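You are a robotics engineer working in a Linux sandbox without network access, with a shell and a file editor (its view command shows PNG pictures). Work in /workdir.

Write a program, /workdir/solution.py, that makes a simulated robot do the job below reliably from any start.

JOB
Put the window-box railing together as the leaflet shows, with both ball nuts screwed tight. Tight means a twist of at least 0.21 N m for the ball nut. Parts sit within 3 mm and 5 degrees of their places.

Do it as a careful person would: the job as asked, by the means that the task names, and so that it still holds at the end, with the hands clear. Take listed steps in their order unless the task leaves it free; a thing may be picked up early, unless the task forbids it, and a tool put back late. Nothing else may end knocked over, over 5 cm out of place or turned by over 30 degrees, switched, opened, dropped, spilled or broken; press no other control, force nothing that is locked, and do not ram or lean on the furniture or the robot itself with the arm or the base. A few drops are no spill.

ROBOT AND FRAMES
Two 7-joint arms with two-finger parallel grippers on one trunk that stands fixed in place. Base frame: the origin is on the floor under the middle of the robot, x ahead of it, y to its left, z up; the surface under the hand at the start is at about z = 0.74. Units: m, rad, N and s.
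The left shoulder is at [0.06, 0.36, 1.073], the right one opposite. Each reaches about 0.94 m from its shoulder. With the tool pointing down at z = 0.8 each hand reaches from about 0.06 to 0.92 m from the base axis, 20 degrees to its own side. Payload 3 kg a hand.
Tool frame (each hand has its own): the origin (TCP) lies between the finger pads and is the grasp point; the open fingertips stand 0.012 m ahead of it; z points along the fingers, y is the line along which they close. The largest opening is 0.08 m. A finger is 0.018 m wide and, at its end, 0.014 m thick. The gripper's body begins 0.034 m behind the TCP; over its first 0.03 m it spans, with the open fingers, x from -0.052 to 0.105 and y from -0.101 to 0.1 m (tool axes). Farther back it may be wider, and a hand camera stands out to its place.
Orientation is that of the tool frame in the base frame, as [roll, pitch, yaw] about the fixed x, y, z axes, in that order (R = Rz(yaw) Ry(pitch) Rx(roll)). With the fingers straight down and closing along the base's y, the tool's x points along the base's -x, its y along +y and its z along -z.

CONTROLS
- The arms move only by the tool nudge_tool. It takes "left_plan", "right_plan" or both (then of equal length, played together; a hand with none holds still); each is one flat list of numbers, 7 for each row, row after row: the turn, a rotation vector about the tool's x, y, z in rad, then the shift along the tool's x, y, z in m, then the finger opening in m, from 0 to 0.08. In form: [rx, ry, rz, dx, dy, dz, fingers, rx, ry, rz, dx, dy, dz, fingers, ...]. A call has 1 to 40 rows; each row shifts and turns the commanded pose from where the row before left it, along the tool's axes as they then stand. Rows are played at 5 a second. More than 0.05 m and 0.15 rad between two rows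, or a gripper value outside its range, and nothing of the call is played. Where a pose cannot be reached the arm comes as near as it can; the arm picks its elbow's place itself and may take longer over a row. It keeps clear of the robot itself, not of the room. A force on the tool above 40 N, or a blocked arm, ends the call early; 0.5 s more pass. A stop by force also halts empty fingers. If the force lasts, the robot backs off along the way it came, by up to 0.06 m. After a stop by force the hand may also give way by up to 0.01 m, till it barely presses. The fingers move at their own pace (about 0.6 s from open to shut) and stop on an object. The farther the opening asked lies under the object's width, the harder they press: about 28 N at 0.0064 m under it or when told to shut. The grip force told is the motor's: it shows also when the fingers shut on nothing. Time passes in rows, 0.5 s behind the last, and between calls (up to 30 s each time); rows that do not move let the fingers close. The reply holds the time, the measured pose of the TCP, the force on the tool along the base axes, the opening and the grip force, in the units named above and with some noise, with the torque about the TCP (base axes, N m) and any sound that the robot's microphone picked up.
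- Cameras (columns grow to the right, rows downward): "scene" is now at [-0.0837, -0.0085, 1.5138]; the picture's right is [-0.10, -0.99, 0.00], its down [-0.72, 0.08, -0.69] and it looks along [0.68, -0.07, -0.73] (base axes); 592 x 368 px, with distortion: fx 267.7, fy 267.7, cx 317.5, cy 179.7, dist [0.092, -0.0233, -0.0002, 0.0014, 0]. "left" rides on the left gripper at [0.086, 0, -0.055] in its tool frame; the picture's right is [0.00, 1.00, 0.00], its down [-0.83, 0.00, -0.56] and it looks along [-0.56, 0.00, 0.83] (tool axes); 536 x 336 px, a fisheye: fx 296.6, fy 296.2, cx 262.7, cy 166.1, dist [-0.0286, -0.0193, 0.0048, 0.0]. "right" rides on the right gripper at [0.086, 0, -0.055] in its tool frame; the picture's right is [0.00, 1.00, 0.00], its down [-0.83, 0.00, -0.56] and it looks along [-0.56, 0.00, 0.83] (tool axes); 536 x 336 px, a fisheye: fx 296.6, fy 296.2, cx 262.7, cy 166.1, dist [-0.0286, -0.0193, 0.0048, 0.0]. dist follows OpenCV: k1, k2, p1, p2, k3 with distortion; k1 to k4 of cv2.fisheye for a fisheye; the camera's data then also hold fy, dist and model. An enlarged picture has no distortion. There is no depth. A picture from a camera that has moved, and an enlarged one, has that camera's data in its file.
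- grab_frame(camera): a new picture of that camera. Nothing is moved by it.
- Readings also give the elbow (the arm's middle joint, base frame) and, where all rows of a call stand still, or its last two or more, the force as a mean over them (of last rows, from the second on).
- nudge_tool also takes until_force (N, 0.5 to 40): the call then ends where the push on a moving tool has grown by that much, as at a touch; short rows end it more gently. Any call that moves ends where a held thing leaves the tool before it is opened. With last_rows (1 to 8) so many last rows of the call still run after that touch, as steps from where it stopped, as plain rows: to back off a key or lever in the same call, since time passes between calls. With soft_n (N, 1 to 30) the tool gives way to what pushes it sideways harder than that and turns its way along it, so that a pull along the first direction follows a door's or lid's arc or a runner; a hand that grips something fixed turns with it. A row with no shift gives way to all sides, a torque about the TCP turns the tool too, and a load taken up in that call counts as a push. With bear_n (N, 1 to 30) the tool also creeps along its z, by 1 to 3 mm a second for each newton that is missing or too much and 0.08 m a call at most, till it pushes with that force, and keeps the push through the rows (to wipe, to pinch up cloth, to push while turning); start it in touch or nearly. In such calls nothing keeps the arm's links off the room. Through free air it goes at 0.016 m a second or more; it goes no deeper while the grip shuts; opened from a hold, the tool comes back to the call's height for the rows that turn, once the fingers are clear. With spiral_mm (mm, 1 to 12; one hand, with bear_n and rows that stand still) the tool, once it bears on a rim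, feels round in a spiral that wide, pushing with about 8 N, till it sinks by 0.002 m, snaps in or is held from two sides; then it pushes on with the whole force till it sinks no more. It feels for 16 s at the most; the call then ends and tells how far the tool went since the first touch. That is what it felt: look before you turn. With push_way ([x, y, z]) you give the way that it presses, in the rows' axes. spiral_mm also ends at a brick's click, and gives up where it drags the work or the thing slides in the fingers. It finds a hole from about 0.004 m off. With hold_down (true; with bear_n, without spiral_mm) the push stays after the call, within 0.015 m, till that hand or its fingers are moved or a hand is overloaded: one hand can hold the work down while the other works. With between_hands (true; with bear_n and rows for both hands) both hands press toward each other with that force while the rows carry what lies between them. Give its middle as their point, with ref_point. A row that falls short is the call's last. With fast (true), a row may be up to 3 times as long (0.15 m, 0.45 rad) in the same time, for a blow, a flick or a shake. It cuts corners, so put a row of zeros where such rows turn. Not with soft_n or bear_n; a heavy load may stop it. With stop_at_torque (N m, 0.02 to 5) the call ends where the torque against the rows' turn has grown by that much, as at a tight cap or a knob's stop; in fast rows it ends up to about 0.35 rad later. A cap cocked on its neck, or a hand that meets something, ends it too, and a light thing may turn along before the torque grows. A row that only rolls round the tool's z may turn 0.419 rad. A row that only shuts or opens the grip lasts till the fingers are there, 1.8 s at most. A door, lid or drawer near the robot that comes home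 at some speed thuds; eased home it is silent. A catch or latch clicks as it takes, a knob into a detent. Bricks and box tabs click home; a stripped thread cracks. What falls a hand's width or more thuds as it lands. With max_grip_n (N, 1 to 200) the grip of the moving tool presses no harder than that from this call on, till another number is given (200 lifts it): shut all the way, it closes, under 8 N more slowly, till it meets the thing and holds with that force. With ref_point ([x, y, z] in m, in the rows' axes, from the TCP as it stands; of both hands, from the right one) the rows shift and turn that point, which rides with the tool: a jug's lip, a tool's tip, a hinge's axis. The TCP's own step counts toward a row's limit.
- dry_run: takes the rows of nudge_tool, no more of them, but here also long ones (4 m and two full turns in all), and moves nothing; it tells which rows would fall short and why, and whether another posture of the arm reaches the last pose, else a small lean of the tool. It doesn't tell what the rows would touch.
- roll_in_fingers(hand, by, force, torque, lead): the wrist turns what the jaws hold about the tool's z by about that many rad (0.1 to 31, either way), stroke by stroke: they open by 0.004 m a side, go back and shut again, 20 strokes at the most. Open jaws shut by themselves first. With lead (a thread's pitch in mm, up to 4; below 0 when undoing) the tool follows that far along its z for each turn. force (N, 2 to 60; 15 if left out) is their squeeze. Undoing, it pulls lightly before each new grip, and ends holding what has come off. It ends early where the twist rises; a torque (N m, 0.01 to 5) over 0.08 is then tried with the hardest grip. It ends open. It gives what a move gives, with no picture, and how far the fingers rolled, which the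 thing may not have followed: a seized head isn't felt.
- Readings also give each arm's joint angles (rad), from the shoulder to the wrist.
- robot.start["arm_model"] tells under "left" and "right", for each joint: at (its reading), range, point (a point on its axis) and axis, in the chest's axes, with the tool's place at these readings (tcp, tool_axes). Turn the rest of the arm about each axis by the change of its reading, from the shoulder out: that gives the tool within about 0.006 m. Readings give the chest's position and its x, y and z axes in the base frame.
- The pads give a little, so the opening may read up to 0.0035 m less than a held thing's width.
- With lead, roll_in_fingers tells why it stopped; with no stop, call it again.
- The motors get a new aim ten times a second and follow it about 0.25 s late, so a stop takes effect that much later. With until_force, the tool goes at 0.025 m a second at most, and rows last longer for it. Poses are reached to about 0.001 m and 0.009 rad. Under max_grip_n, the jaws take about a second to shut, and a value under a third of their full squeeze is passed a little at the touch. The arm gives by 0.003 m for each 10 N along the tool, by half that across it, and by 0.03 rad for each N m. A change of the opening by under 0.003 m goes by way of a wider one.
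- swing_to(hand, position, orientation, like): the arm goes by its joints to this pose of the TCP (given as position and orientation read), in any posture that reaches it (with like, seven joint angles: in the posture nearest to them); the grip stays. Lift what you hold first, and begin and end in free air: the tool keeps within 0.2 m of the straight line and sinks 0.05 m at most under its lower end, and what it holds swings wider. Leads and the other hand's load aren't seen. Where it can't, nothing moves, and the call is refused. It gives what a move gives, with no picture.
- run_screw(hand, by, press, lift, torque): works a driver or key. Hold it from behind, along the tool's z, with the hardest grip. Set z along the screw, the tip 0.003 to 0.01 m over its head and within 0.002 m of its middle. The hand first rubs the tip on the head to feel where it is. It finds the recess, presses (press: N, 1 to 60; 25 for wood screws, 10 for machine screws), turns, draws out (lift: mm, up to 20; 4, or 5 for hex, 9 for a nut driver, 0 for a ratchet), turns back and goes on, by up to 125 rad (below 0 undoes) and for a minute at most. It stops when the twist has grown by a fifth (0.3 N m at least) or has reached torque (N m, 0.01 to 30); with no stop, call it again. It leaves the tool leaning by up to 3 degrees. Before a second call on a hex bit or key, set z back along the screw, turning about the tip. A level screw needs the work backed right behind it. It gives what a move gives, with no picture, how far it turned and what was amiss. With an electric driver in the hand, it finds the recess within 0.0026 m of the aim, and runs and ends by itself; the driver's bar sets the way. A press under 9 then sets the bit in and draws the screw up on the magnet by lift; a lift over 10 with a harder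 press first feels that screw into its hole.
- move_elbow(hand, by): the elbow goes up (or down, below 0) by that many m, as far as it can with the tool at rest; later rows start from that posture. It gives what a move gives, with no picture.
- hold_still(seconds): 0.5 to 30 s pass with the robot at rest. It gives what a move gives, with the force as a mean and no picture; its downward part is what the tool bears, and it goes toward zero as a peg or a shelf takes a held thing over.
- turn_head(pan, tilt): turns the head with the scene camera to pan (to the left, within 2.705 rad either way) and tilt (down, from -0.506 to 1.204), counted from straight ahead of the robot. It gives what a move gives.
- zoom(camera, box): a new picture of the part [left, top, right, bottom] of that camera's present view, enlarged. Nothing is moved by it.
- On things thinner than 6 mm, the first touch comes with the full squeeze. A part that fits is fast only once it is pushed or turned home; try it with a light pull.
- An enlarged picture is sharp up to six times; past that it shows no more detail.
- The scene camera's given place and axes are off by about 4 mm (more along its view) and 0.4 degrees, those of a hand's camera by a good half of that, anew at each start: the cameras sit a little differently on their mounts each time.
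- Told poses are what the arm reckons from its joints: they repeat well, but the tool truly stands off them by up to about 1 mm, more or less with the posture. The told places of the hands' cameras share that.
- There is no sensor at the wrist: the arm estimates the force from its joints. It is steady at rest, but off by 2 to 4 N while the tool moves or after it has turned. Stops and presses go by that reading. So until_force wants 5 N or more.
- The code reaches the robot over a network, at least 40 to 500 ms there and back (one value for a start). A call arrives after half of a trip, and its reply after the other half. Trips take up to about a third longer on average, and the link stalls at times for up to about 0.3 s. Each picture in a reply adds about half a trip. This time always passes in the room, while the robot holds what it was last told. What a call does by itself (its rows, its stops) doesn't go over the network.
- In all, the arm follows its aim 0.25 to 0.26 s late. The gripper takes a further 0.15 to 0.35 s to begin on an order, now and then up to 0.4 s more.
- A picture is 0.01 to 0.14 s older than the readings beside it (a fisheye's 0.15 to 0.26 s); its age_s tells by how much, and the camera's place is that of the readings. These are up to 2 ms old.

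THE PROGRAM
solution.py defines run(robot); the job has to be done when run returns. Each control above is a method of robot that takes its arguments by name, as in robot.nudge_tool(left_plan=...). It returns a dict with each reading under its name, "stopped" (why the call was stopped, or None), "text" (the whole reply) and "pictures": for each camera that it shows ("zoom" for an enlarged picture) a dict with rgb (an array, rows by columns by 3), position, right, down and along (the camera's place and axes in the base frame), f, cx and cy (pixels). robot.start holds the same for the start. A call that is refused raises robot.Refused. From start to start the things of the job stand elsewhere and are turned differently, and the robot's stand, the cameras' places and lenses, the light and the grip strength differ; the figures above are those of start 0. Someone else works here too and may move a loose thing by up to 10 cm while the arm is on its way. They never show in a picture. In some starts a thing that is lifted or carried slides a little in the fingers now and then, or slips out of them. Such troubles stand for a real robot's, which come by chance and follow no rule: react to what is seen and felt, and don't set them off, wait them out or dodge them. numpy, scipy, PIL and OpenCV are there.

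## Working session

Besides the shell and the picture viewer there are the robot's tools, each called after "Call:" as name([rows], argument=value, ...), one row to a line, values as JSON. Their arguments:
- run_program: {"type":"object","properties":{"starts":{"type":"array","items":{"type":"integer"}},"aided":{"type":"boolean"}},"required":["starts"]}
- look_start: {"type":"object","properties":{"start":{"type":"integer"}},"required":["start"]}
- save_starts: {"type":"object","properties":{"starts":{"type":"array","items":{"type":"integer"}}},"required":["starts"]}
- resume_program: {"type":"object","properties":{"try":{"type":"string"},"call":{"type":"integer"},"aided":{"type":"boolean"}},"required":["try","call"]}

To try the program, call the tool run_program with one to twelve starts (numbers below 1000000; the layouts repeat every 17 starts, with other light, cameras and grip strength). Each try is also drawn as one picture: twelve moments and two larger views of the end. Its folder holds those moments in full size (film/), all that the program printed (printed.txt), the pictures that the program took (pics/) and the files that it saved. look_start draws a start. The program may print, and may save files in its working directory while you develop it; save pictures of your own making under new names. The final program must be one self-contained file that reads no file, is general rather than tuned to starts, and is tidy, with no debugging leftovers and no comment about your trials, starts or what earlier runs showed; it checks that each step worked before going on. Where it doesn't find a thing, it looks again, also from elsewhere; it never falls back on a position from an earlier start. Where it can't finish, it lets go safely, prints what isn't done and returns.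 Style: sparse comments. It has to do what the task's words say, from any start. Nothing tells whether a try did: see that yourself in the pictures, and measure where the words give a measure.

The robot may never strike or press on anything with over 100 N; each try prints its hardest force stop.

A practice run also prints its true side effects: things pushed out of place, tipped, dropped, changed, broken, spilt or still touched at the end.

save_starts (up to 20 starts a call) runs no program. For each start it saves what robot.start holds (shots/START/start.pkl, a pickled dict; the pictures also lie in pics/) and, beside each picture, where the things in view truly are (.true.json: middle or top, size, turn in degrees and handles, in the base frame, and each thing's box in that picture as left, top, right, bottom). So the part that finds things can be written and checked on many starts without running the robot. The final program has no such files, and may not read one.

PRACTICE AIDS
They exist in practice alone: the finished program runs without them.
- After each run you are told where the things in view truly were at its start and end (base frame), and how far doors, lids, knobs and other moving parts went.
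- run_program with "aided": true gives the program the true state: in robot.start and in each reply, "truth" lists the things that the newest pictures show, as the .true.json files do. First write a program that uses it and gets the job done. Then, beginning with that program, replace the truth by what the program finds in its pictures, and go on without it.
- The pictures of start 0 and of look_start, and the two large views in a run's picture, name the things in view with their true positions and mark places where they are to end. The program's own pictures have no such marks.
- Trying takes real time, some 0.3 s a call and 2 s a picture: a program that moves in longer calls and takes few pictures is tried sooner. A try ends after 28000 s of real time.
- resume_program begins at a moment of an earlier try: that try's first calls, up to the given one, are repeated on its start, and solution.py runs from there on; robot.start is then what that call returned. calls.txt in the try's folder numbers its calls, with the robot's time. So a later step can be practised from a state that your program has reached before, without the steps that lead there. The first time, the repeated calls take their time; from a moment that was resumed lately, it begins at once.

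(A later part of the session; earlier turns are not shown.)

View /workdir/pics/m_scene0.png

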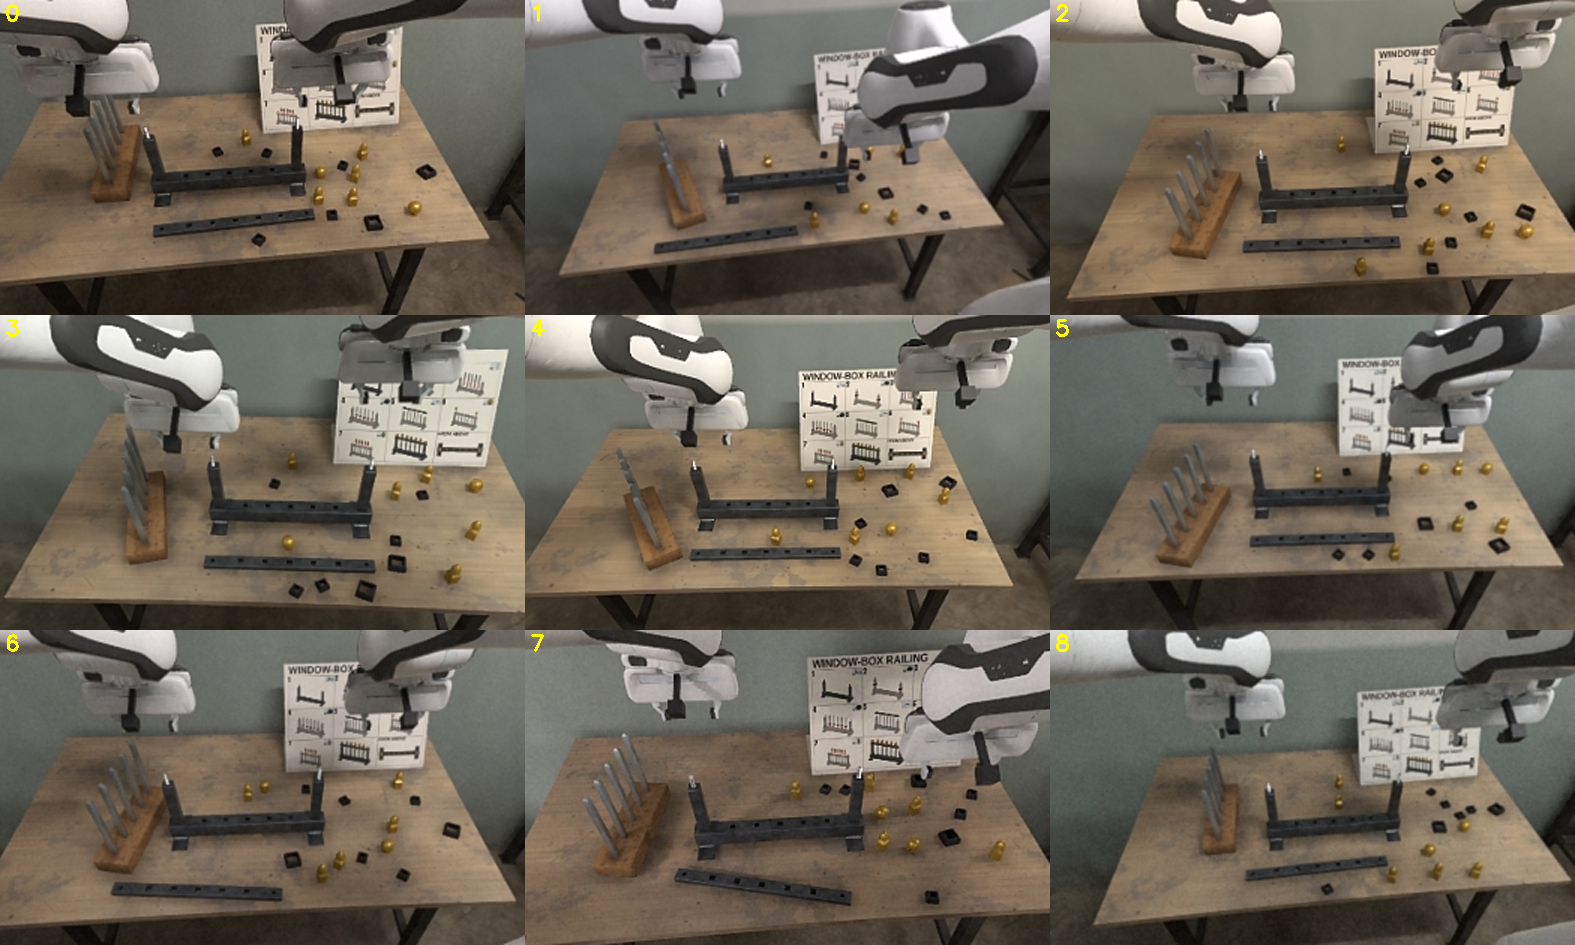

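View /workdir/pics/m_scene1.png

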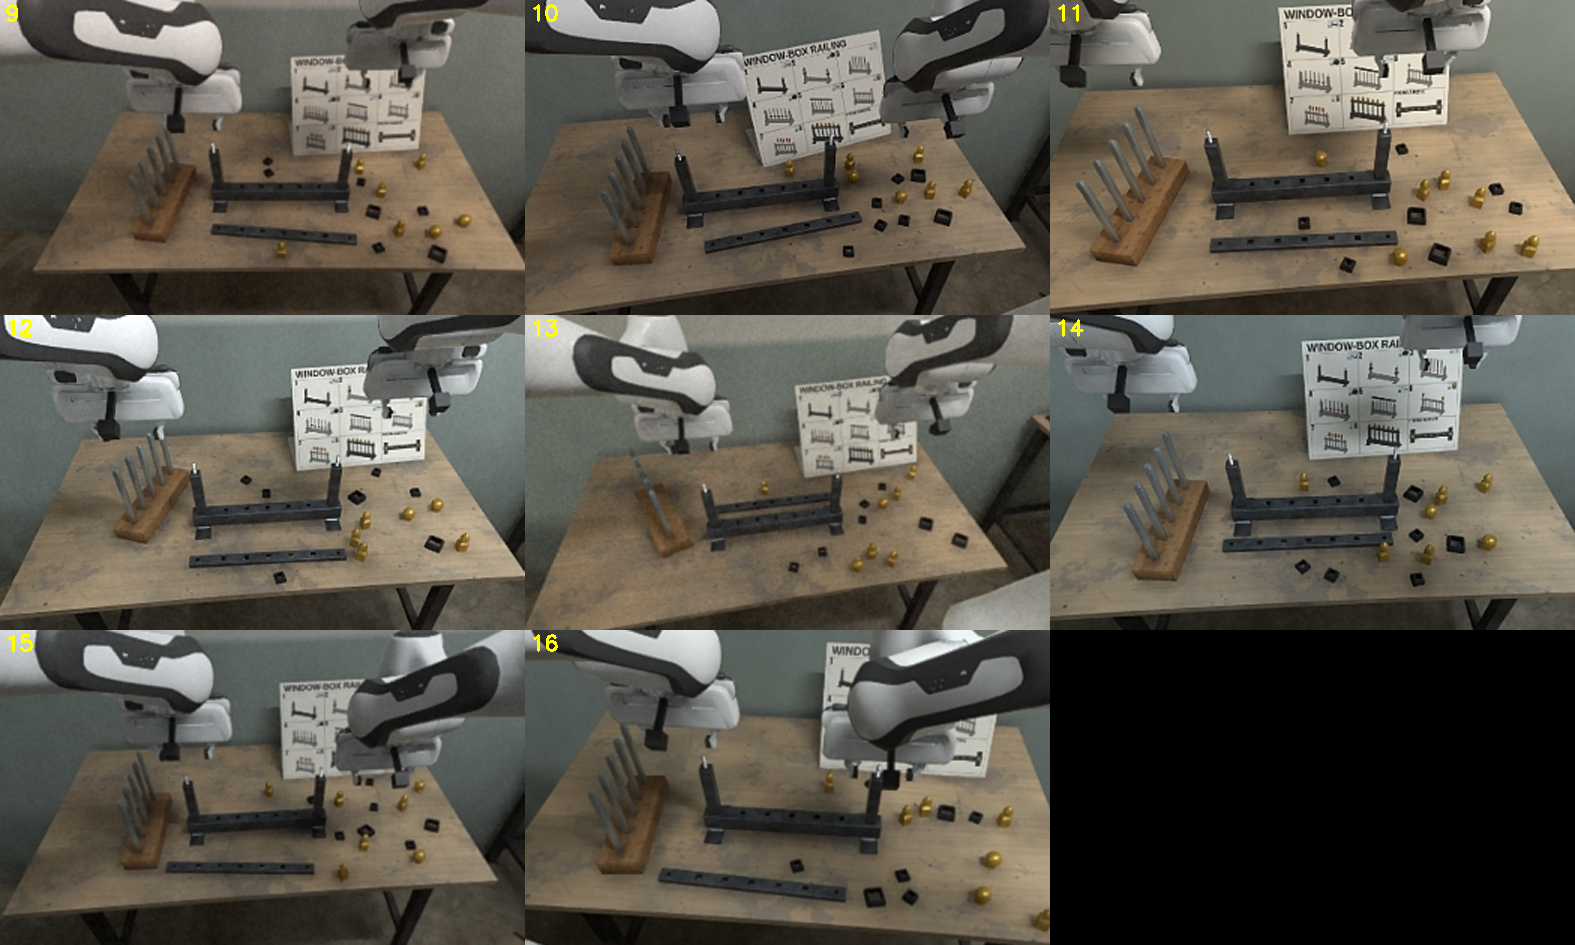

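```bash
cd /workdir; cat > lib0.py <<'E'
import numpy as np, cv2, pickle
from scipy.spatial.transform import Rotation as Rot

def Rrpy(o): return Rot.from_euler('xyz', o).as_matrix()
def Rdown(yaw=0.0, pitch=0.0):
    return Rot.from_euler('z', yaw).as_matrix() @ Rot.from_euler('y', -pitch).as_matrix() @ np.diag([-1.0, 1.0, -1.0])

class Bot:
    def __init__(s, robot):
        s.r = robot; s.st = dict(robot.start); s.open = {'left': 0.08, 'right': 0.08}; s.n = 0
    def upd(s, rep):
        s.st.update(rep); return rep
    def pose(s, h):
        return np.array(s.st[h + '_position']), Rrpy(s.st[h + '_orientation'])
    def rows(s, h, pts, step=0.04, ang=0.13):
        p, R = s.pose(h); out = []
        for q, Q, w in pts:
            q = np.array(q, float)
            rv = Rot.from_matrix(R.T @ Q).as_rotvec()
            n = max(1, int(np.ceil(max(np.linalg.norm(q - p) / step, np.linalg.norm(rv) / ang))))
            d = (q - p) / n
            for i in range(n):
                out.append([*(rv / n), *(R.T @ d), w])
                R = R @ Rot.from_rotvec(rv / n).as_matrix()
            p = q
        return out
    def go(s, h, q, Q=None, w=None, step=0.04, **kw):
        if w is not None: s.open[h] = w
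        if Q is None: Q = s.pose(h)[1]
        rows = s.rows(h, [(q, Q, s.open[h])], step)
        for i in range(0, len(rows), 40):
            rep = s.upd(s.r.nudge_tool(**{h + '_plan': [float(x) for r in rows[i:i + 40] for x in r]}, **kw))
        return rep
    def save(s, name, rep):
        pickle.dump(rep, open(name + '.pkl', 'wb'))
E
cat lib0.py > solution.py; cat >> solution.py <<'E'

def run(robot):
    b = Bot(robot)
    print([m for m in dir(robot) if not m.startswith('_')])
    rep = b.go('right', [0.5, -0.5, 1.1], Rdown())
    print(rep['text']); print(rep.keys(), rep['pictures'].keys())
    rep = b.go('left', [0.45, 0.5, 1.1], Rdown())
    print(rep['text'])
    rep = robot.zoom(camera='scene', box=[295, 60, 405, 145]); print(rep['text']); print({k:(v if k!='rgb' else v.shape) for k,v in rep['pictures']['zoom'].items()})
    rep = robot.zoom(camera='scene', box=[170, 100, 430, 230]); print({k:(v if k!='rgb' else v.shape) for k,v in rep['pictures']['zoom'].items()})
    rep = b.go('right', [0.72, -0.2, 1.05], Rdown(0, 0.5))
    print(rep['text'])
    for x in range(3):
        for y in range(2):
            rep = robot.zoom(camera='right', box=[110+x*100, 90+y*100, 110+x*100+130, 90+y*100+130]); print({k:(v if k!='rgb' else v.shape) for k,v in rep['pictures']['zoom'].items()})
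E
```

```text
(no output)
```

Call:
run_program(starts=[0], aided=true)

```text
start 0: the program ran to its end; ended at 10 s after 11 calls; force stops 0; side effects: none; picture: runs/003_start0/film.png
truly, at the start (base frame, m): picket middle [0.691, 0.351, 0.848], turned -89.0 degrees; small collar middle [0.803, -0.055, 0.748], turned -117.0 degrees; finial middle [0.673, -0.283, 0.768], turned 143.0 degrees; picket middle [0.743, 0.352, 0.848], turned -89.0 degrees; small collar middle [0.552, -0.198, 0.748], turned 176.0 degrees; finial middle [0.858, 0.002, 0.768], turned -149.0 degrees; picket middle [0.795, 0.352, 0.848], turned -89.0 degrees; small collar middle [0.496, -0.012, 0.748], turned 139.0 degrees; finial middle [0.603, -0.172, 0.768], turned -173.0 degrees; picket middle [0.847, 0.353, 0.848], turned -89.0 degrees; small collar middle [0.727, -0.262, 0.748], turned -31.0 degrees; finial middle [0.591, -0.257, 0.768], turned 1.0 degrees; picket middle [0.899, 0.353, 0.848], turned -89.0 degrees; small collar middle [0.824, 0.086, 0.748], turned 23.0 degrees; finial middle [0.759, -0.323, 0.768], turned 113.0 degrees; top rail middle [0.552, 0.04, 0.747], turned -88.0 degrees
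truly, at the end (base frame, m): picket middle [0.691, 0.351, 0.848], turned -89.0 degrees; small collar middle [0.803, -0.055, 0.748], turned -117.0 degrees; finial middle [0.673, -0.283, 0.768], turned 143.0 degrees; picket middle [0.743, 0.352, 0.848], turned -89.0 degrees; small collar middle [0.552, -0.198, 0.748], turned 176.0 degrees; finial middle [0.858, 0.002, 0.768], turned -149.0 degrees; picket middle [0.795, 0.352, 0.848], turned -89.0 degrees; small collar middle [0.496, -0.012, 0.748], turned 139.0 degrees; finial middle [0.603, -0.172, 0.768], turned -173.0 degrees; picket middle [0.847, 0.353, 0.848], turned -89.0 degrees; small collar middle [0.727, -0.262, 0.748], turned -31.0 degrees; finial middle [0.591, -0.257, 0.768], turned 1.0 degrees; picket middle [0.899, 0.353, 0.848], turned -89.0 degrees; small collar middle [0.824, 0.086, 0.748], turned 23.0 degrees; finial middle [0.759, -0.323, 0.768], turned 113.0 degrees; top rail middle [0.552, 0.04, 0.747], turned -88.0 degrees
[ 0.6822, -0.0719, -0.7277]), 'f': 622.0, 'cx': 334.9, 'cy': 220.1, 'age_s': 0.122, 'rgb': (373, 592, 3)}
time_s: 8.1
left_position: [0.4498, 0.4996, 1.1006]
left_orientation: [3.141, 0.0, -3.142]
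left_wrist_force: [-0.3, 2.9, -0.8]
left_wrist_torque: [-0.52, 0.17, -0.16]
left_width: 0.0801
left_grip_force: 0.1
left_joint angles: [-0.098, -0.44, -0.222, 2.435, -0.103, 1.14, -0.257]
left_elbow: [-0.0029, 0.3722, 1.3931]
right_position: [0.7195, -0.1997, 1.0506]
right_orientation: [-3.138, 0.501, -3.14]
right_wrist_force: [0.8, -0.1, 0.8]
right_wrist_torque: [0.02, 0.13, 0.05]
right_width: 0.0801
right_grip_force: 0.0
right_joint angles: [0.281, 0.227, -0.04, 1.998, -0.258, 0.443, 0.45]
right_elbow: [0.2061, -0.321, 1.362]
right joints allow a turn about the tool's z of: [1.745, -4.538]
chest position: [-0.0004, -0.0003, 1.0731]
chest axes: [[1.0, 0.0001, 0.0003], [-0.0001, 1.0, 0.0002], [-0.0003, -0.0002, 1.0]]
head pan, tilt: [-0.105, 0.815]
{'position': array([ 0.6187, -0.1996,  1.0563]), 'right': array([-0.0034,  1.    , -0.0013]), 'down': array([0.4539, 0.0027, 0.8911]), 'along': array([ 0.891 ,  0.0024, -0.4539]), 'f': 1045.8, 'cx': 616.1, 'cy': 314.3, 'age_s': 0.187, 'rgb': (536, 536, 3)}
{'position': array([ 0.6186, -0.1999,  1.0562]), 'right': array([-3.2e-03,  1.0e+00, -9.0e-04]), 'down': array([0.4536, 0.0023, 0.8912]), 'along': array([ 0.8912,  0.0024, -0.4536]), 'f': 928.2, 'cx': 606.0, 'cy': -75.3, 'age_s': 0.201, 'rgb': (536, 536, 3)}
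{'position': array([ 0.6186, -0.1999,  1.0562]), 'right': array([-0.0033,  1.    , -0.001 ]), 'down': array([0.4535, 0.0024, 0.8912]), 'along': array([ 0.8912,  0.0024, -0.4535]), 'f': 1166.9, 'cx': 215.5, 'cy': 315.3, 'age_s': 0.178, 'rgb': (536, 536, 3)}
{'position': array([ 0.6186, -0.1999,  1.0563]), 'right': array([-0.0033,  1.    , -0.0011]), 'down': array([0.4535, 0.0025, 0.8912]), 'along': array([ 0.8912,  0.0024, -0.4536]), 'f': 1039.4, 'cx': 216.8, 'cy': -84.2, 'age_s': 0.185, 'rgb': (536, 536, 3)}
{'position': array([ 0.6186, -0.1999,  1.0563]), 'right': array([-0.0032,  1.    , -0.0011]), 'down': array([0.4536, 0.0025, 0.8912]), 'along': array([ 0.8912,  0.0023, -0.4536]), 'f': 967.8, 'cx': -155.8, 'cy': 312.9, 'age_s': 0.182, 'rgb': (536, 536, 3)}
{'position': array([ 0.6186, -0.1999,  1.0563]), 'right': array([-0.0033,  1.    , -0.0011]), 'down': array([0.4536, 0.0025, 0.8912]), 'along': array([ 0.8912,  0.0024, -0.4536]), 'f': 842.0, 'cx': -136.0, 'cy': -58.6, 'age_s': 0.205, 'rgb': (536, 536, 3)}
```

```bash
cd /workdir; ls -R runs/003_start0 | head -80; cat runs/003_start0/calls.txt; head -70 runs/003_start0/printed.txt
```

```text
runs/003_start0:
calls.txt
film
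film.png
pics
printed.txt
solution.py

runs/003_start0/film:
00_0s.png
01_0s.png
02_0s.png
03_5s.png
04_5s.png
05_5s.png
06_5s.png
07_5s.png
08_5s.png
09_10s.png
10_10s.png
11_10s.png

runs/003_start0/pics:
000_left.json
000_left.png
000_right.json
000_right.png
000_scene.json
000_scene.png
003_zoom.json
003_zoom.png
004_zoom.json
004_zoom.png
007_zoom.json
007_zoom.png
008_zoom.json
008_zoom.png
009_zoom.json
009_zoom.png
010_zoom.json
010_zoom.png
011_zoom.json
011_zoom.png
012_zoom.json
012_zoom.png
1 2.5 s nudge_tool
2 4.8 s nudge_tool
3 5.0 s zoom
4 5.3 s zoom
5 8.1 s nudge_tool
6 8.3 s zoom
7 8.7 s zoom
8 9.0 s zoom
9 9.4 s zoom
10 9.7 s zoom
11 10.0 s zoom
['Refused', 'start']
time_s: 2.5
left_position: [0.5479, 0.2377, 1.0939]
left_orientation: [-3.142, 0.0, -3.142]
left_wrist_force: [-2.9, 2.2, -0.8]
left_wrist_torque: [-0.23, -0.17, -0.15]
left_width: 0.0801
left_grip_force: 0.1
left_joint angles: [0.131, -0.15, 0.11, 2.182, 0.019, 1.11, 0.232]
left_elbow: [0.0921, 0.3471, 1.3981]
right_position: [0.4995, -0.5003, 1.0998]
right_orientation: [3.14, 0.0, -3.14]
right_wrist_force: [1.4, 0.8, -0.3]
right_wrist_torque: [-0.01, 0.33, 0.23]
right_width: 0.0801
right_grip_force: 0.1
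right_joint angles: [0.012, -0.293, -0.298, 2.3, -0.091, 1.124, -0.237]
right_elbow: [0.044, -0.3839, 1.3981]
right joints allow a turn about the tool's z of: [2.443, -4.189]
chest position: [-0.0002, -0.0, 1.0731]
chest axes: [[1.0, -0.0001, 0.0], [0.0001, 1.0, -0.0001], [0.0, 0.0001, 1.0]]
head pan, tilt: [-0.105, 0.815]
dict_keys(['stopped', 'text', 'time_s', 'left_position', 'left_orientation', 'left_wrist_force', 'left_wrist_torque', 'left_width', 'left_grip_force', 'left_joint angles', 'left_elbow', 'right_position', 'right_orientation', 'right_wrist_force', 'right_wrist_torque', 'right_width', 'right_grip_force', 'right_joint angles', 'right_elbow', "right joints allow a turn about the tool's z of", 'chest position', 'chest axes', 'head pan, tilt', 'truth', 'pictures']) dict_keys([])
time_s: 4.8
left_position: [0.4503, 0.4997, 1.1003]
left_orientation: [-3.138, 0.0, 3.141]
left_wrist_force: [0.4, -0.7, -1.8]
left_wrist_torque: [-0.12, 0.17, -0.12]
left_width: 0.0801
left_grip_force: 0.2
left_joint angles: [-0.098, -0.44, -0.223, 2.435, -0.101, 1.14, -0.26]
left_elbow: [-0.0029, 0.3722, 1.3931]
right_position: [0.4997, -0.5, 1.0996]
right_orientation: [-3.141, 0.0, -3.142]
right_wrist_force: [1.5, 0.4, -0.1]
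right_wrist_torque: [-0.09, 0.27, 0.12]
right_width: 0.0801
right_grip_force: 0.1
right_joint angles: [0.012, -0.295, -0.297, 2.3, -0.094, 1.124, -0.232]
right_elbow: [0.044, -0.3839, 1.3981]
left joints allow a turn about the tool's z of: [4.189, -3.316]
chest position: [-0.0, -0.0002, 1.0731]
chest axes: [[1.0, 0.0001, -0.0001], [-0.0001, 1.0, 0.0001], [0.0001, -0.0001, 1.0]]
head pan, tilt: [-0.105, 0.815]
4.48 times; it has an f, cx and cy of its own
{'position': array([-0.0837, -0.0085,  1.5138]), 'right': array([-0.1048, -0.9945,  0.    ]), 'down': array([-0.7237,  0.0762, -0.6859]), 'along': array([ 0.6822, -0.0718, -0.7277]), 'f': 1199.5, 'cx': 152.6, 'cy': 526.9, 'age_s': 0.136, 'rgb': (373, 592, 3)}
{'position': array([-0.0837, -0.0085,  1.5138]), 'right': array([-0.1048, -0.9945,  0.    ]), 'down': array([-0.7236,  0.0763, -0.6859]), 'along': array([ 0.6822, -0.0719, -0.7277]), 'f': 622.0, 'cx': 334.9, 'cy': 220.1, 'age_s': 0.122, 'rgb': (373, 592, 3)}
time_s: 8.1
left_position: [0.4498, 0.4996, 1.1006]
left_orientation: [3.141, 0.0, -3.142]
left_wrist_force: [-0.3, 2.9, -0.8]
left_wrist_torque: [-0.52, 0.17, -0.16]
left_width: 0.0801
left_grip_force: 0.1
left_joint angles: [-0.098, -0.44, -0.222, 2.435, -0.103, 1.14, -0.257]
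left_elbow: [-0.0029, 0.3722, 1.3931]
right_position: [0.7195, -0.1997, 1.0506]
right_orientation: [-3.138, 0.501, -3.14]
right_wrist_force: [0.8, -0.1, 0.8]
right_wrist_torque: [0.02, 0.13, 0.05]
right_width: 0.0801
right_grip_force: 0.0
right_joint angles: [0.281, 0.227, -0.04, 1.998, -0.258, 0.443, 0.45]
right_elbow: [0.2061, -0.321, 1.362]
right joints allow a turn about the tool's z of: [1.745, -4.538]
chest position: [-0.0004, -0.0003, 1.0731]
chest axes: [[1.0, 0.0001, 0.0003], [-0.0001, 1.0, 0.0002], [-0.0003, -0.0002, 1.0]]
head pan, tilt: [-0.105, 0.815]
{'position': array([ 0.6187, -0.1996,  1.0563]), 'right': array([-0.0034,  1.    , -0.0013]), 'down': array([0.4539, 0.0027, 0.8911]), 'along': array([ 0.891 ,  0.0024, -0.4539]), 'f': 1045.8, 'cx': 616.1, 'cy': 314.3, 'age_s': 0.187, 'rgb': (536, 536, 3)}
{'position': array([ 0.6186, -0.1999,  1.0562]), 'right': array([-3.2e-03,  1.0e+00, -9.0e-04]), 'down': array([0.4536, 0.0023, 0.8912]), 'along': array([ 0.8912,  0.0024, -0.4536]), 'f': 928.2, 'cx': 606.0, 'cy': -75.3, 'age_s': 0.201, 'rgb': (536, 536, 3)}
```

View /workdir/runs/003_start0/film.png

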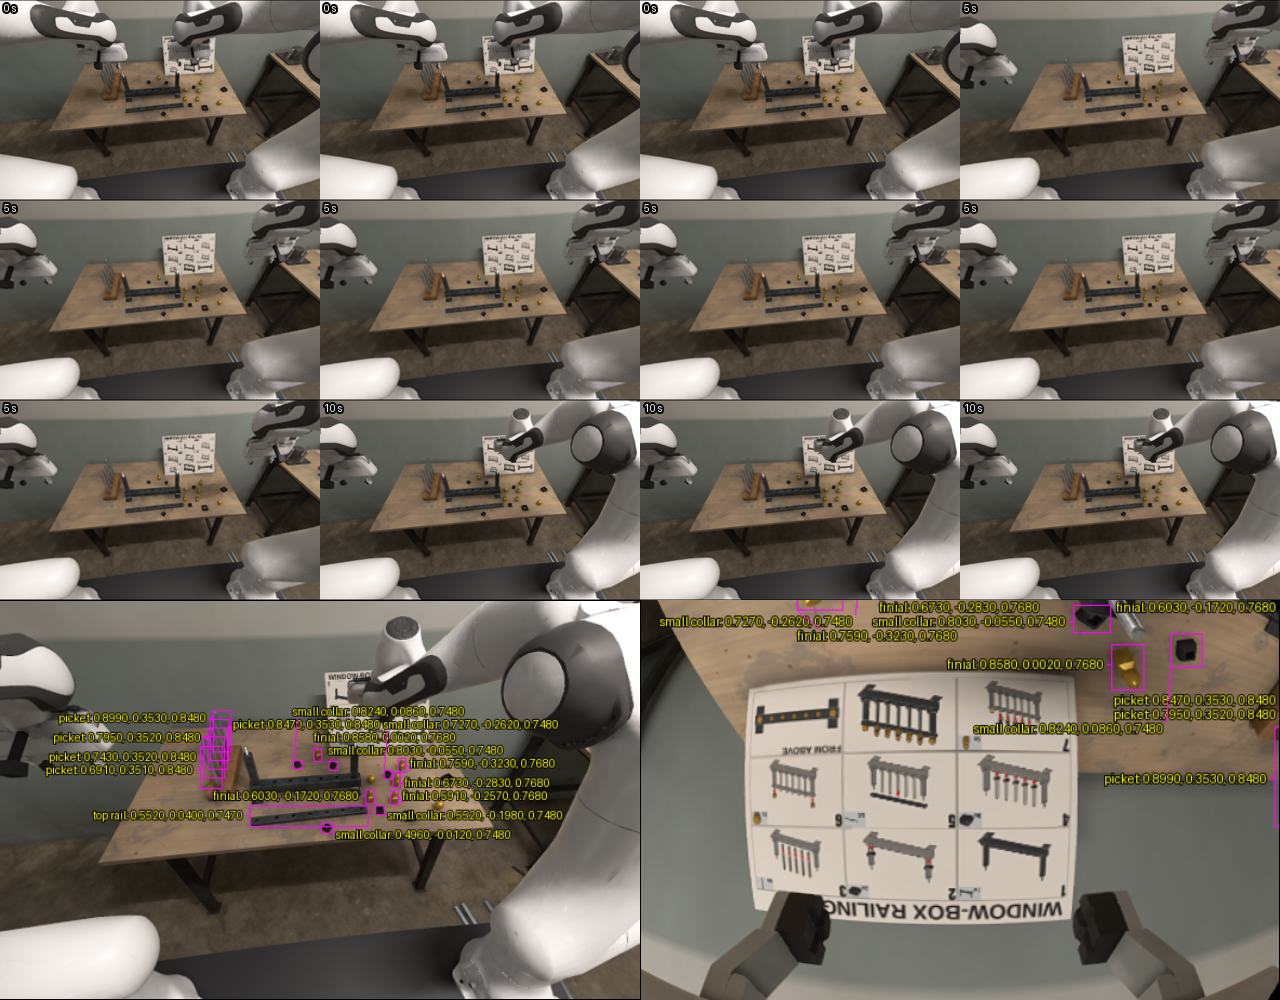

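```bash
cd /workdir; python3 -c "
from PIL import Image
import numpy as np
L=lambda n: np.array(Image.open(f'runs/003_start0/pics/{n:03d}_zoom.png').convert('RGB'))
im=np.vstack([np.hstack([L(7),L(9),L(11)]),np.hstack([L(8),L(10),L(12)])])[::-1,::-1]
Image.fromarray(im).save('pics/leaf.png')
Image.fromarray(np.hstack([L(3),L(4)])).resize((1776,560),Image.BICUBIC).save('pics/leaf2.png')
"
```

```text
(no output)
```

View /workdir/pics/leaf.png

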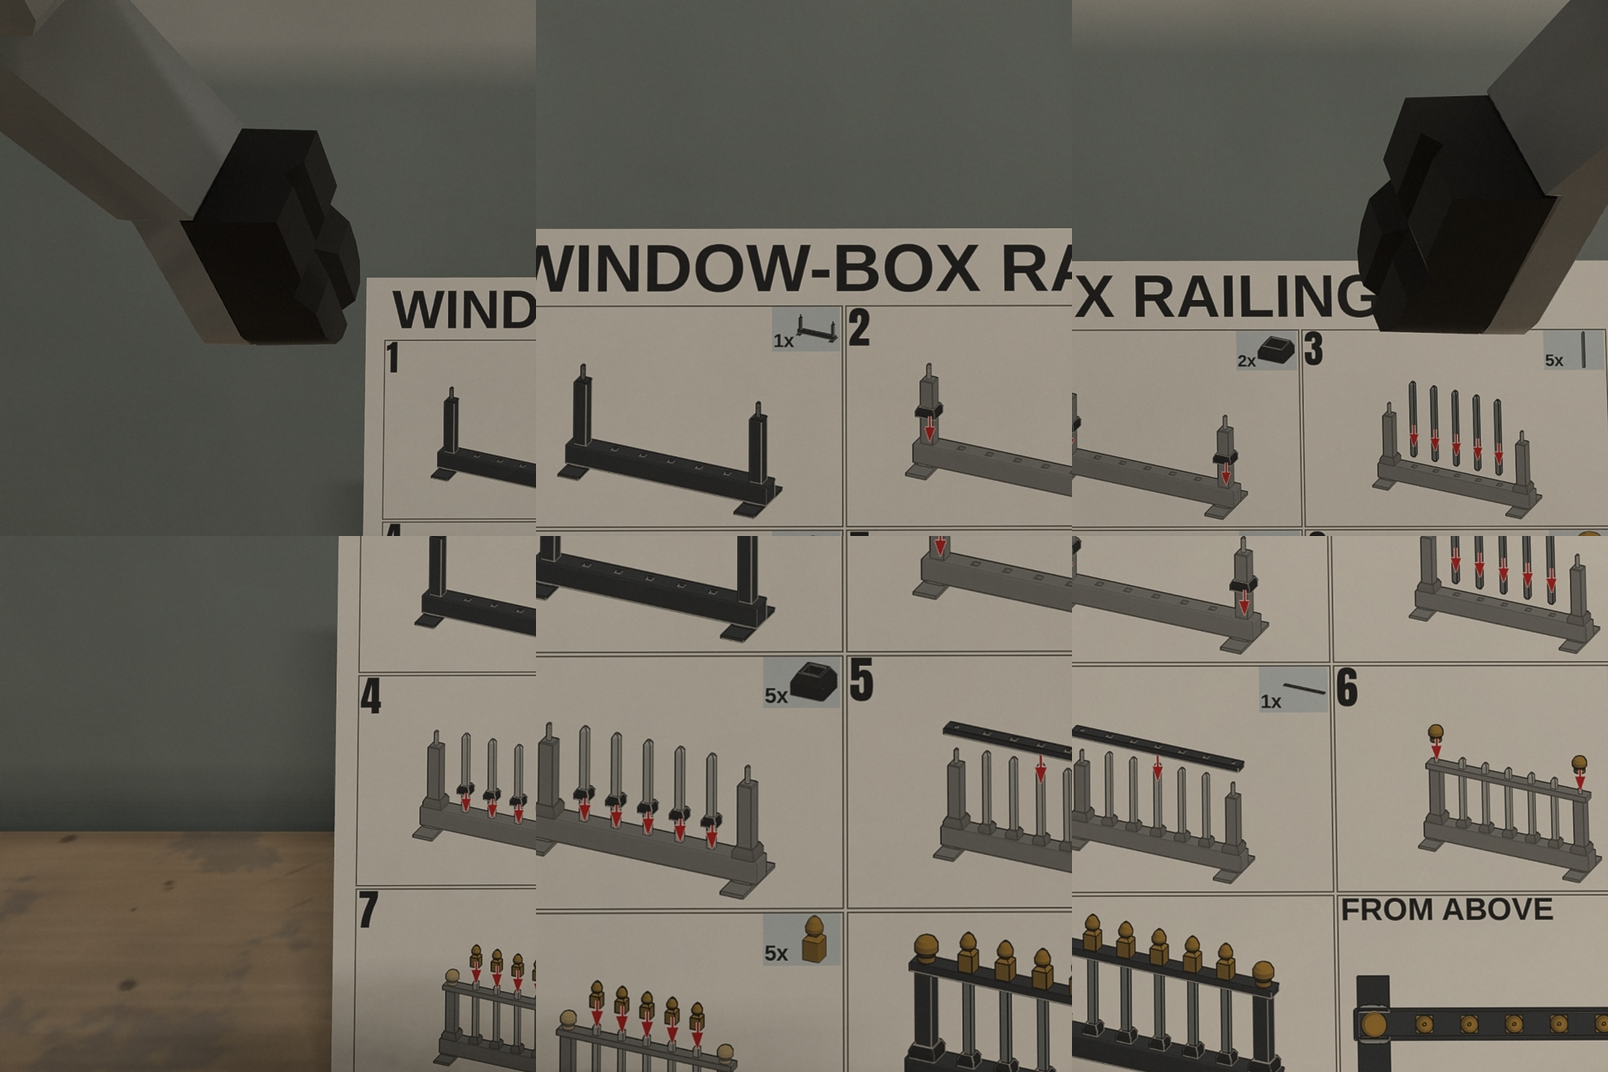

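View /workdir/pics/leaf2.png

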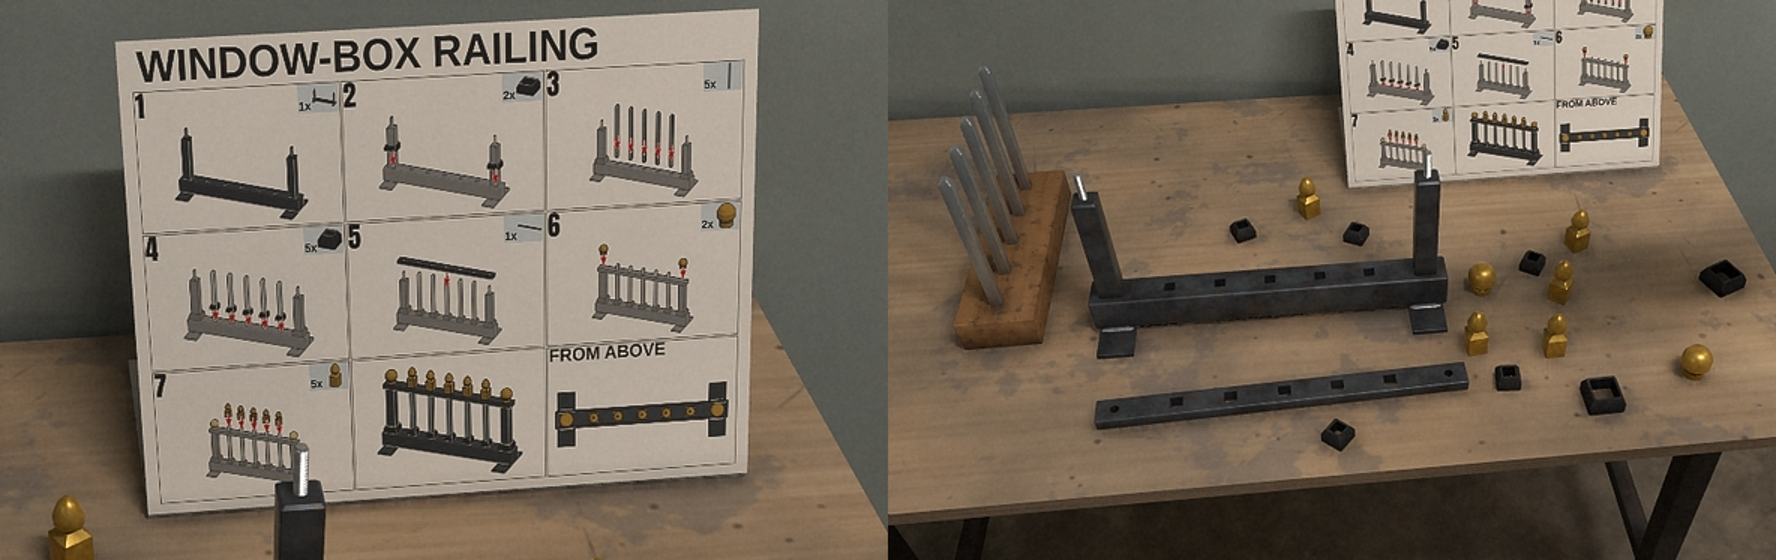

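```bash
cd /workdir; cat >> lib0.py <<'E'

CAMP = np.array([0.086, 0, -0.055]); CAMA = np.array([-0.5625, 0, 0.8268])
def fish(pic, P):
    d = np.array(P) - pic['position']
    x, y, z = d @ pic['right'], d @ pic['down'], d @ pic['along']
    r = np.hypot(x, y); t = np.arctan2(r, z); k = pic['dist']
    td = t * (1 + k[0]*t**2 + k[1]*t**4 + k[2]*t**6 + k[3]*t**8)
    return np.array([pic['cx'] + pic['f'] * td * x / r, pic['cy'] + pic['fy'] * td * y / r])
def campic(b, h):
    p, R = b.pose(h); pic = dict(b.r.start['pictures'][h])
    pic.update(position=p + R @ CAMP, right=R @ [0, 1, 0], down=R @ [-0.8268, 0, -0.5625], along=R @ CAMA)
    return pic
def zoom_at(b, h, P, rad, name, asp=1.0):
    pic = campic(b, h); c = fish(pic, P); s = pic['f'] * rad / np.linalg.norm(np.array(P) - pic['position'])
    box = [int(max(0, c[0]-s*asp)), int(max(0, c[1]-s)), int(min(536, c[0]+s*asp)), int(min(336, c[1]+s))]
    rep = b.r.zoom(camera=h, box=box)
    z = rep['pictures']['zoom']; z['box'] = box; z['tool'] = b.pose(h); z['truth'] = rep.get('truth'); z['q'] = b.st[h + '_joint angles']
    pickle.dump(z, open(name + '.pkl', 'wb'))
    return z
def aim(b, h, P, dist, yaw=0.0, pitch=0.0):
    R = Rdown(yaw, pitch)
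    return b.go(h, np.array(P) - R @ (CAMA * dist + CAMP), R)
E
cat lib0.py > solution.py; cat >> solution.py <<'E'

def run(robot):
    b = Bot(robot)
    b.go('left', [0.45, 0.5, 1.1], Rdown())
    h = 'right'
    for i, (yaw, pitch) in enumerate([(0, 0), (0, -0.55), (0.8, 0), (-0.8, 0), (0, 0.5)]):
        rep = aim(b, h, [0.68, 0.03, 0.85], 0.36, yaw, pitch); print(rep['text'])
        z = zoom_at(b, h, [0.68, 0.03, 0.82], 0.15, f'base{i}', 1.6)
        zoom_at(b, h, [0.68, -0.14, 0.85], 0.09, f'baseR{i}')
        zoom_at(b, h, [0.68, 0.2, 0.85], 0.09, f'baseL{i}')
        print([t['name'] for t in z['truth']['things']] if isinstance(z['truth'], dict) else z['truth'])
    b.go(h, [0.5, -0.25, 1.1], Rdown())
    for i, (yaw, pitch) in enumerate([(0, 0), (0, -0.55), (0.8, 0), (0, 0.6)]):
        rep = aim(b, h, [0.55, -0.27, 0.76], 0.24, yaw, pitch)
        zoom_at(b, h, [0.552, -0.198, 0.748], 0.03, f'sc{i}')
        zoom_at(b, h, [0.591, -0.257, 0.768], 0.04, f'fin{i}')
        z = zoom_at(b, h, [0.52, -0.28, 0.75], 0.05, f'lc{i}')
        print(z['truth'])
        zoom_at(b, h, [0.56, -0.39, 0.75], 0.05, f'nut{i}')
    b.go(h, [0.45, -0.45, 1.1], Rdown())
    h = 'left'
    for i, (yaw, pitch) in enumerate([(0, 0), (0, -0.55), (-0.8, 0)]):
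        rep = aim(b, h, [0.55, 0.1, 0.75], 0.36, yaw, pitch)
        zoom_at(b, h, [0.552, 0.04, 0.75], 0.14, f'rail{i}', 1.6)
        zoom_at(b, h, [0.547, 0.17, 0.75], 0.045, f'railL{i}', 1.6)
    b.go(h, [0.6, 0.3, 1.15], Rdown())
    for i, (yaw, pitch) in enumerate([(0, 0), (-0.8, 0), (0.8, 0), (0.8, 0.5)]):
        rep = aim(b, h, [0.743, 0.352, 0.93], 0.27, yaw, pitch)
        zoom_at(b, h, [0.743, 0.352, 0.86], 0.14, f'rack{i}', 1.3)
        zoom_at(b, h, [0.691, 0.351, 0.94], 0.03, f'tip{i}')
E
```

```text
(no output)
```

Call:
run_program(starts=[0], aided=true)

```text
start 0: the program ran to its end; ended at 66 s after 65 calls; force stops 0; side effects: none; picture: runs/004_start0/film.png
truly, at the start (base frame, m): picket middle [0.691, 0.351, 0.848], turned -89.0 degrees; small collar middle [0.803, -0.055, 0.748], turned -117.0 degrees; finial middle [0.673, -0.283, 0.768], turned 143.0 degrees; picket middle [0.743, 0.352, 0.848], turned -89.0 degrees; small collar middle [0.552, -0.198, 0.748], turned 176.0 degrees; finial middle [0.858, 0.002, 0.768], turned -149.0 degrees; picket middle [0.795, 0.352, 0.848], turned -89.0 degrees; small collar middle [0.496, -0.012, 0.748], turned 139.0 degrees; finial middle [0.603, -0.172, 0.768], turned -173.0 degrees; picket middle [0.847, 0.353, 0.848], turned -89.0 degrees; small collar middle [0.727, -0.262, 0.748], turned -31.0 degrees; finial middle [0.591, -0.257, 0.768], turned 1.0 degrees; picket middle [0.899, 0.353, 0.848], turned -89.0 degrees; small collar middle [0.824, 0.086, 0.748], turned 23.0 degrees; finial middle [0.759, -0.323, 0.768], turned 113.0 degrees; top rail middle [0.552, 0.04, 0.747], turned -88.0 degrees
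truly, at the end (base frame, m): picket middle [0.691, 0.351, 0.848], turned -89.0 degrees; small collar middle [0.803, -0.055, 0.748], turned -117.0 degrees; finial middle [0.673, -0.283, 0.768], turned 143.0 degrees; picket middle [0.743, 0.352, 0.848], turned -89.0 degrees; small collar middle [0.552, -0.198, 0.748], turned 176.0 degrees; finial middle [0.858, 0.002, 0.768], turned -149.0 degrees; picket middle [0.795, 0.352, 0.848], turned -89.0 degrees; small collar middle [0.496, -0.012, 0.748], turned 139.0 degrees; finial middle [0.603, -0.172, 0.768], turned -173.0 degrees; picket middle [0.847, 0.353, 0.848], turned -89.0 degrees; small collar middle [0.727, -0.262, 0.748], turned -31.0 degrees; finial middle [0.591, -0.257, 0.768], turned 1.0 degrees; picket middle [0.899, 0.353, 0.848], turned -89.0 degrees; small collar middle [0.824, 0.086, 0.748], turned 23.0 degrees; finial middle [0.759, -0.323, 0.768], turned 113.0 degrees; top rail middle [0.552, 0.04, 0.747], turned -88.0 degrees
: [0.759, -0.323, 0.768], 'size': [0.022, 0.022, 0.056], 'yaw': 113.0, 'tilt': 0, 'foot_top_z': [0.74, 0.796]}, {'name': 'top rail', 'centre': [0.552, 0.04, 0.747], 'size': [0.39, 0.03, 0.014], 'yaw': -88.0, 'tilt': 0, 'foot_top_z': [0.74, 0.754]}]
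[{'name': 'picket', 'centre': [0.691, 0.351, 0.848], 'size': [0.012, 0.012, 0.205], 'yaw': -89.0, 'tilt': 0, 'foot_top_z': [0.746, 0.951]}, {'name': 'small collar', 'centre': [0.803, -0.055, 0.748], 'size': [0.026, 0.026, 0.017], 'yaw': -117.0, 'tilt': 0, 'foot_top_z': [0.74, 0.757]}, {'name': 'finial', 'centre': [0.673, -0.283, 0.768], 'size': [0.022, 0.022, 0.056], 'yaw': 143.0, 'tilt': 0, 'foot_top_z': [0.74, 0.796]}, {'name': 'picket', 'centre': [0.743, 0.352, 0.848], 'size': [0.012, 0.012, 0.205], 'yaw': -89.0, 'tilt': 0, 'foot_top_z': [0.746, 0.951]}, {'name': 'small collar', 'centre': [0.552, -0.198, 0.748], 'size': [0.026, 0.026, 0.017], 'yaw': 176.0, 'tilt': 0, 'foot_top_z': [0.74, 0.757]}, {'name': 'finial', 'centre': [0.858, 0.002, 0.768], 'size': [0.022, 0.022, 0.056], 'yaw': -149.0, 'tilt': 0, 'foot_top_z': [0.74, 0.796]}, {'name': 'picket', 'centre': [0.795, 0.352, 0.848], 'size': [0.012, 0.012, 0.205], 'yaw': -89.0, 'tilt': 0, 'foot_top_z': [0.746, 0.951]}, {'name': 'small collar', 'centre': [0.496, -0.012, 0.748], 'size': [0.026, 0.026, 0.017], 'yaw': 139.0, 'tilt': 0, 'foot_top_z': [0.74, 0.757]}, {'name': 'finial', 'centre': [0.603, -0.172, 0.768], 'size': [0.022, 0.022, 0.056], 'yaw': -173.0, 'tilt': 0, 'foot_top_z': [0.74, 0.796]}, {'name': 'picket', 'centre': [0.847, 0.353, 0.848], 'size': [0.012, 0.012, 0.205], 'yaw': -89.0, 'tilt': 0, 'foot_top_z': [0.746, 0.951]}, {'name': 'small collar', 'centre': [0.727, -0.262, 0.748], 'size': [0.026, 0.026, 0.017], 'yaw': -31.0, 'tilt': 0, 'foot_top_z': [0.74, 0.757]}, {'name': 'finial', 'centre': [0.591, -0.257, 0.768], 'size': [0.022, 0.022, 0.056], 'yaw': 1.0, 'tilt': 0, 'foot_top_z': [0.74, 0.796]}, {'name': 'picket', 'centre': [0.899, 0.353, 0.848], 'size': [0.012, 0.012, 0.205], 'yaw': -89.0, 'tilt': 0,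 'foot_top_z': [0.746, 0.951]}, {'name': 'small collar', 'centre': [0.824, 0.086, 0.748], 'size': [0.026, 0.026, 0.017], 'yaw': 23.0, 'tilt': 0, 'foot_top_z': [0.74, 0.757]}, {'name': 'finial', 'centre': [0.759, -0.323, 0.768], 'size': [0.022, 0.022, 0.056], 'yaw': 113.0, 'tilt': 0, 'foot_top_z': [0.74, 0.796]}, {'name': 'top rail', 'centre': [0.552, 0.04, 0.747], 'size': [0.39, 0.03, 0.014], 'yaw': -88.0, 'tilt': 0, 'foot_top_z': [0.74, 0.754]}]
```

```bash
cd /workdir; ls runs/004_start0; cat > mz.py <<'E'
import sys, pickle, numpy as np, cv2, glob
from PIL import Image
def mont(files, out, cols=3, size=536, gam=0.7):
    ims=[]
    for f in files:
        im = pickle.load(open(f,'rb'))['rgb'] if f.endswith('pkl') else np.array(Image.open(f).convert('RGB'))
        im=(255*(im/255.)**gam).astype(np.uint8)
        s=size/max(im.shape[:2])
        if abs(s-1)>1e-3: im=cv2.resize(im,None,fx=s,fy=s,interpolation=cv2.INTER_AREA if s<1 else cv2.INTER_CUBIC)
        ims.append((f,im))
    H=max(i.shape[0] for f,i in ims); out_=[]
    for f,im in ims:
        c=np.zeros((H,size,3),np.uint8); c[:im.shape[0],:im.shape[1]]=im[:H,:size]
        cv2.putText(c,f.split('/')[-1][:-4],(4,14),0,0.5,(255,255,0),1); out_.append(c)
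    while len(out_)%cols: out_.append(out_[0]*0)
    Image.fromarray(np.vstack([np.hstack(out_[i:i+cols]) for i in range(0,len(out_),cols)])).save(out)
if __name__=='__main__':
    mont(sys.argv[4:], sys.argv[1], int(sys.argv[2]), int(sys.argv[3]))
E
R=runs/004_start0; python3 mz.py pics/a.png 3 536 $R/base[0-2].pkl $R/baseL[0-2].pkl $R/baseR[0-2].pkl;  python3 mz.py pics/b.png 4 400 $R/sc?.pkl $R/fin?.pkl $R/lc?.pkl $R/nut?.pkl
```

```text
base0.pkl
base1.pkl
base2.pkl
base3.pkl
base4.pkl
baseL0.pkl
baseL1.pkl
baseL2.pkl
baseL3.pkl
baseL4.pkl
baseR0.pkl
baseR1.pkl
baseR2.pkl
baseR3.pkl
baseR4.pkl
calls.txt
film
film.png
fin0.pkl
fin1.pkl
fin2.pkl
fin3.pkl
lc0.pkl
lc1.pkl
lc2.pkl
lc3.pkl
nut0.pkl
nut1.pkl
nut2.pkl
nut3.pkl
pics
printed.txt
rack0.pkl
rack1.pkl
rack2.pkl
rack3.pkl
rail0.pkl
rail1.pkl
rail2.pkl
railL0.pkl
railL1.pkl
railL2.pkl
sc0.pkl
sc1.pkl
sc2.pkl
sc3.pkl
solution.py
tip0.pkl
tip1.pkl
tip2.pkl
tip3.pkl
```

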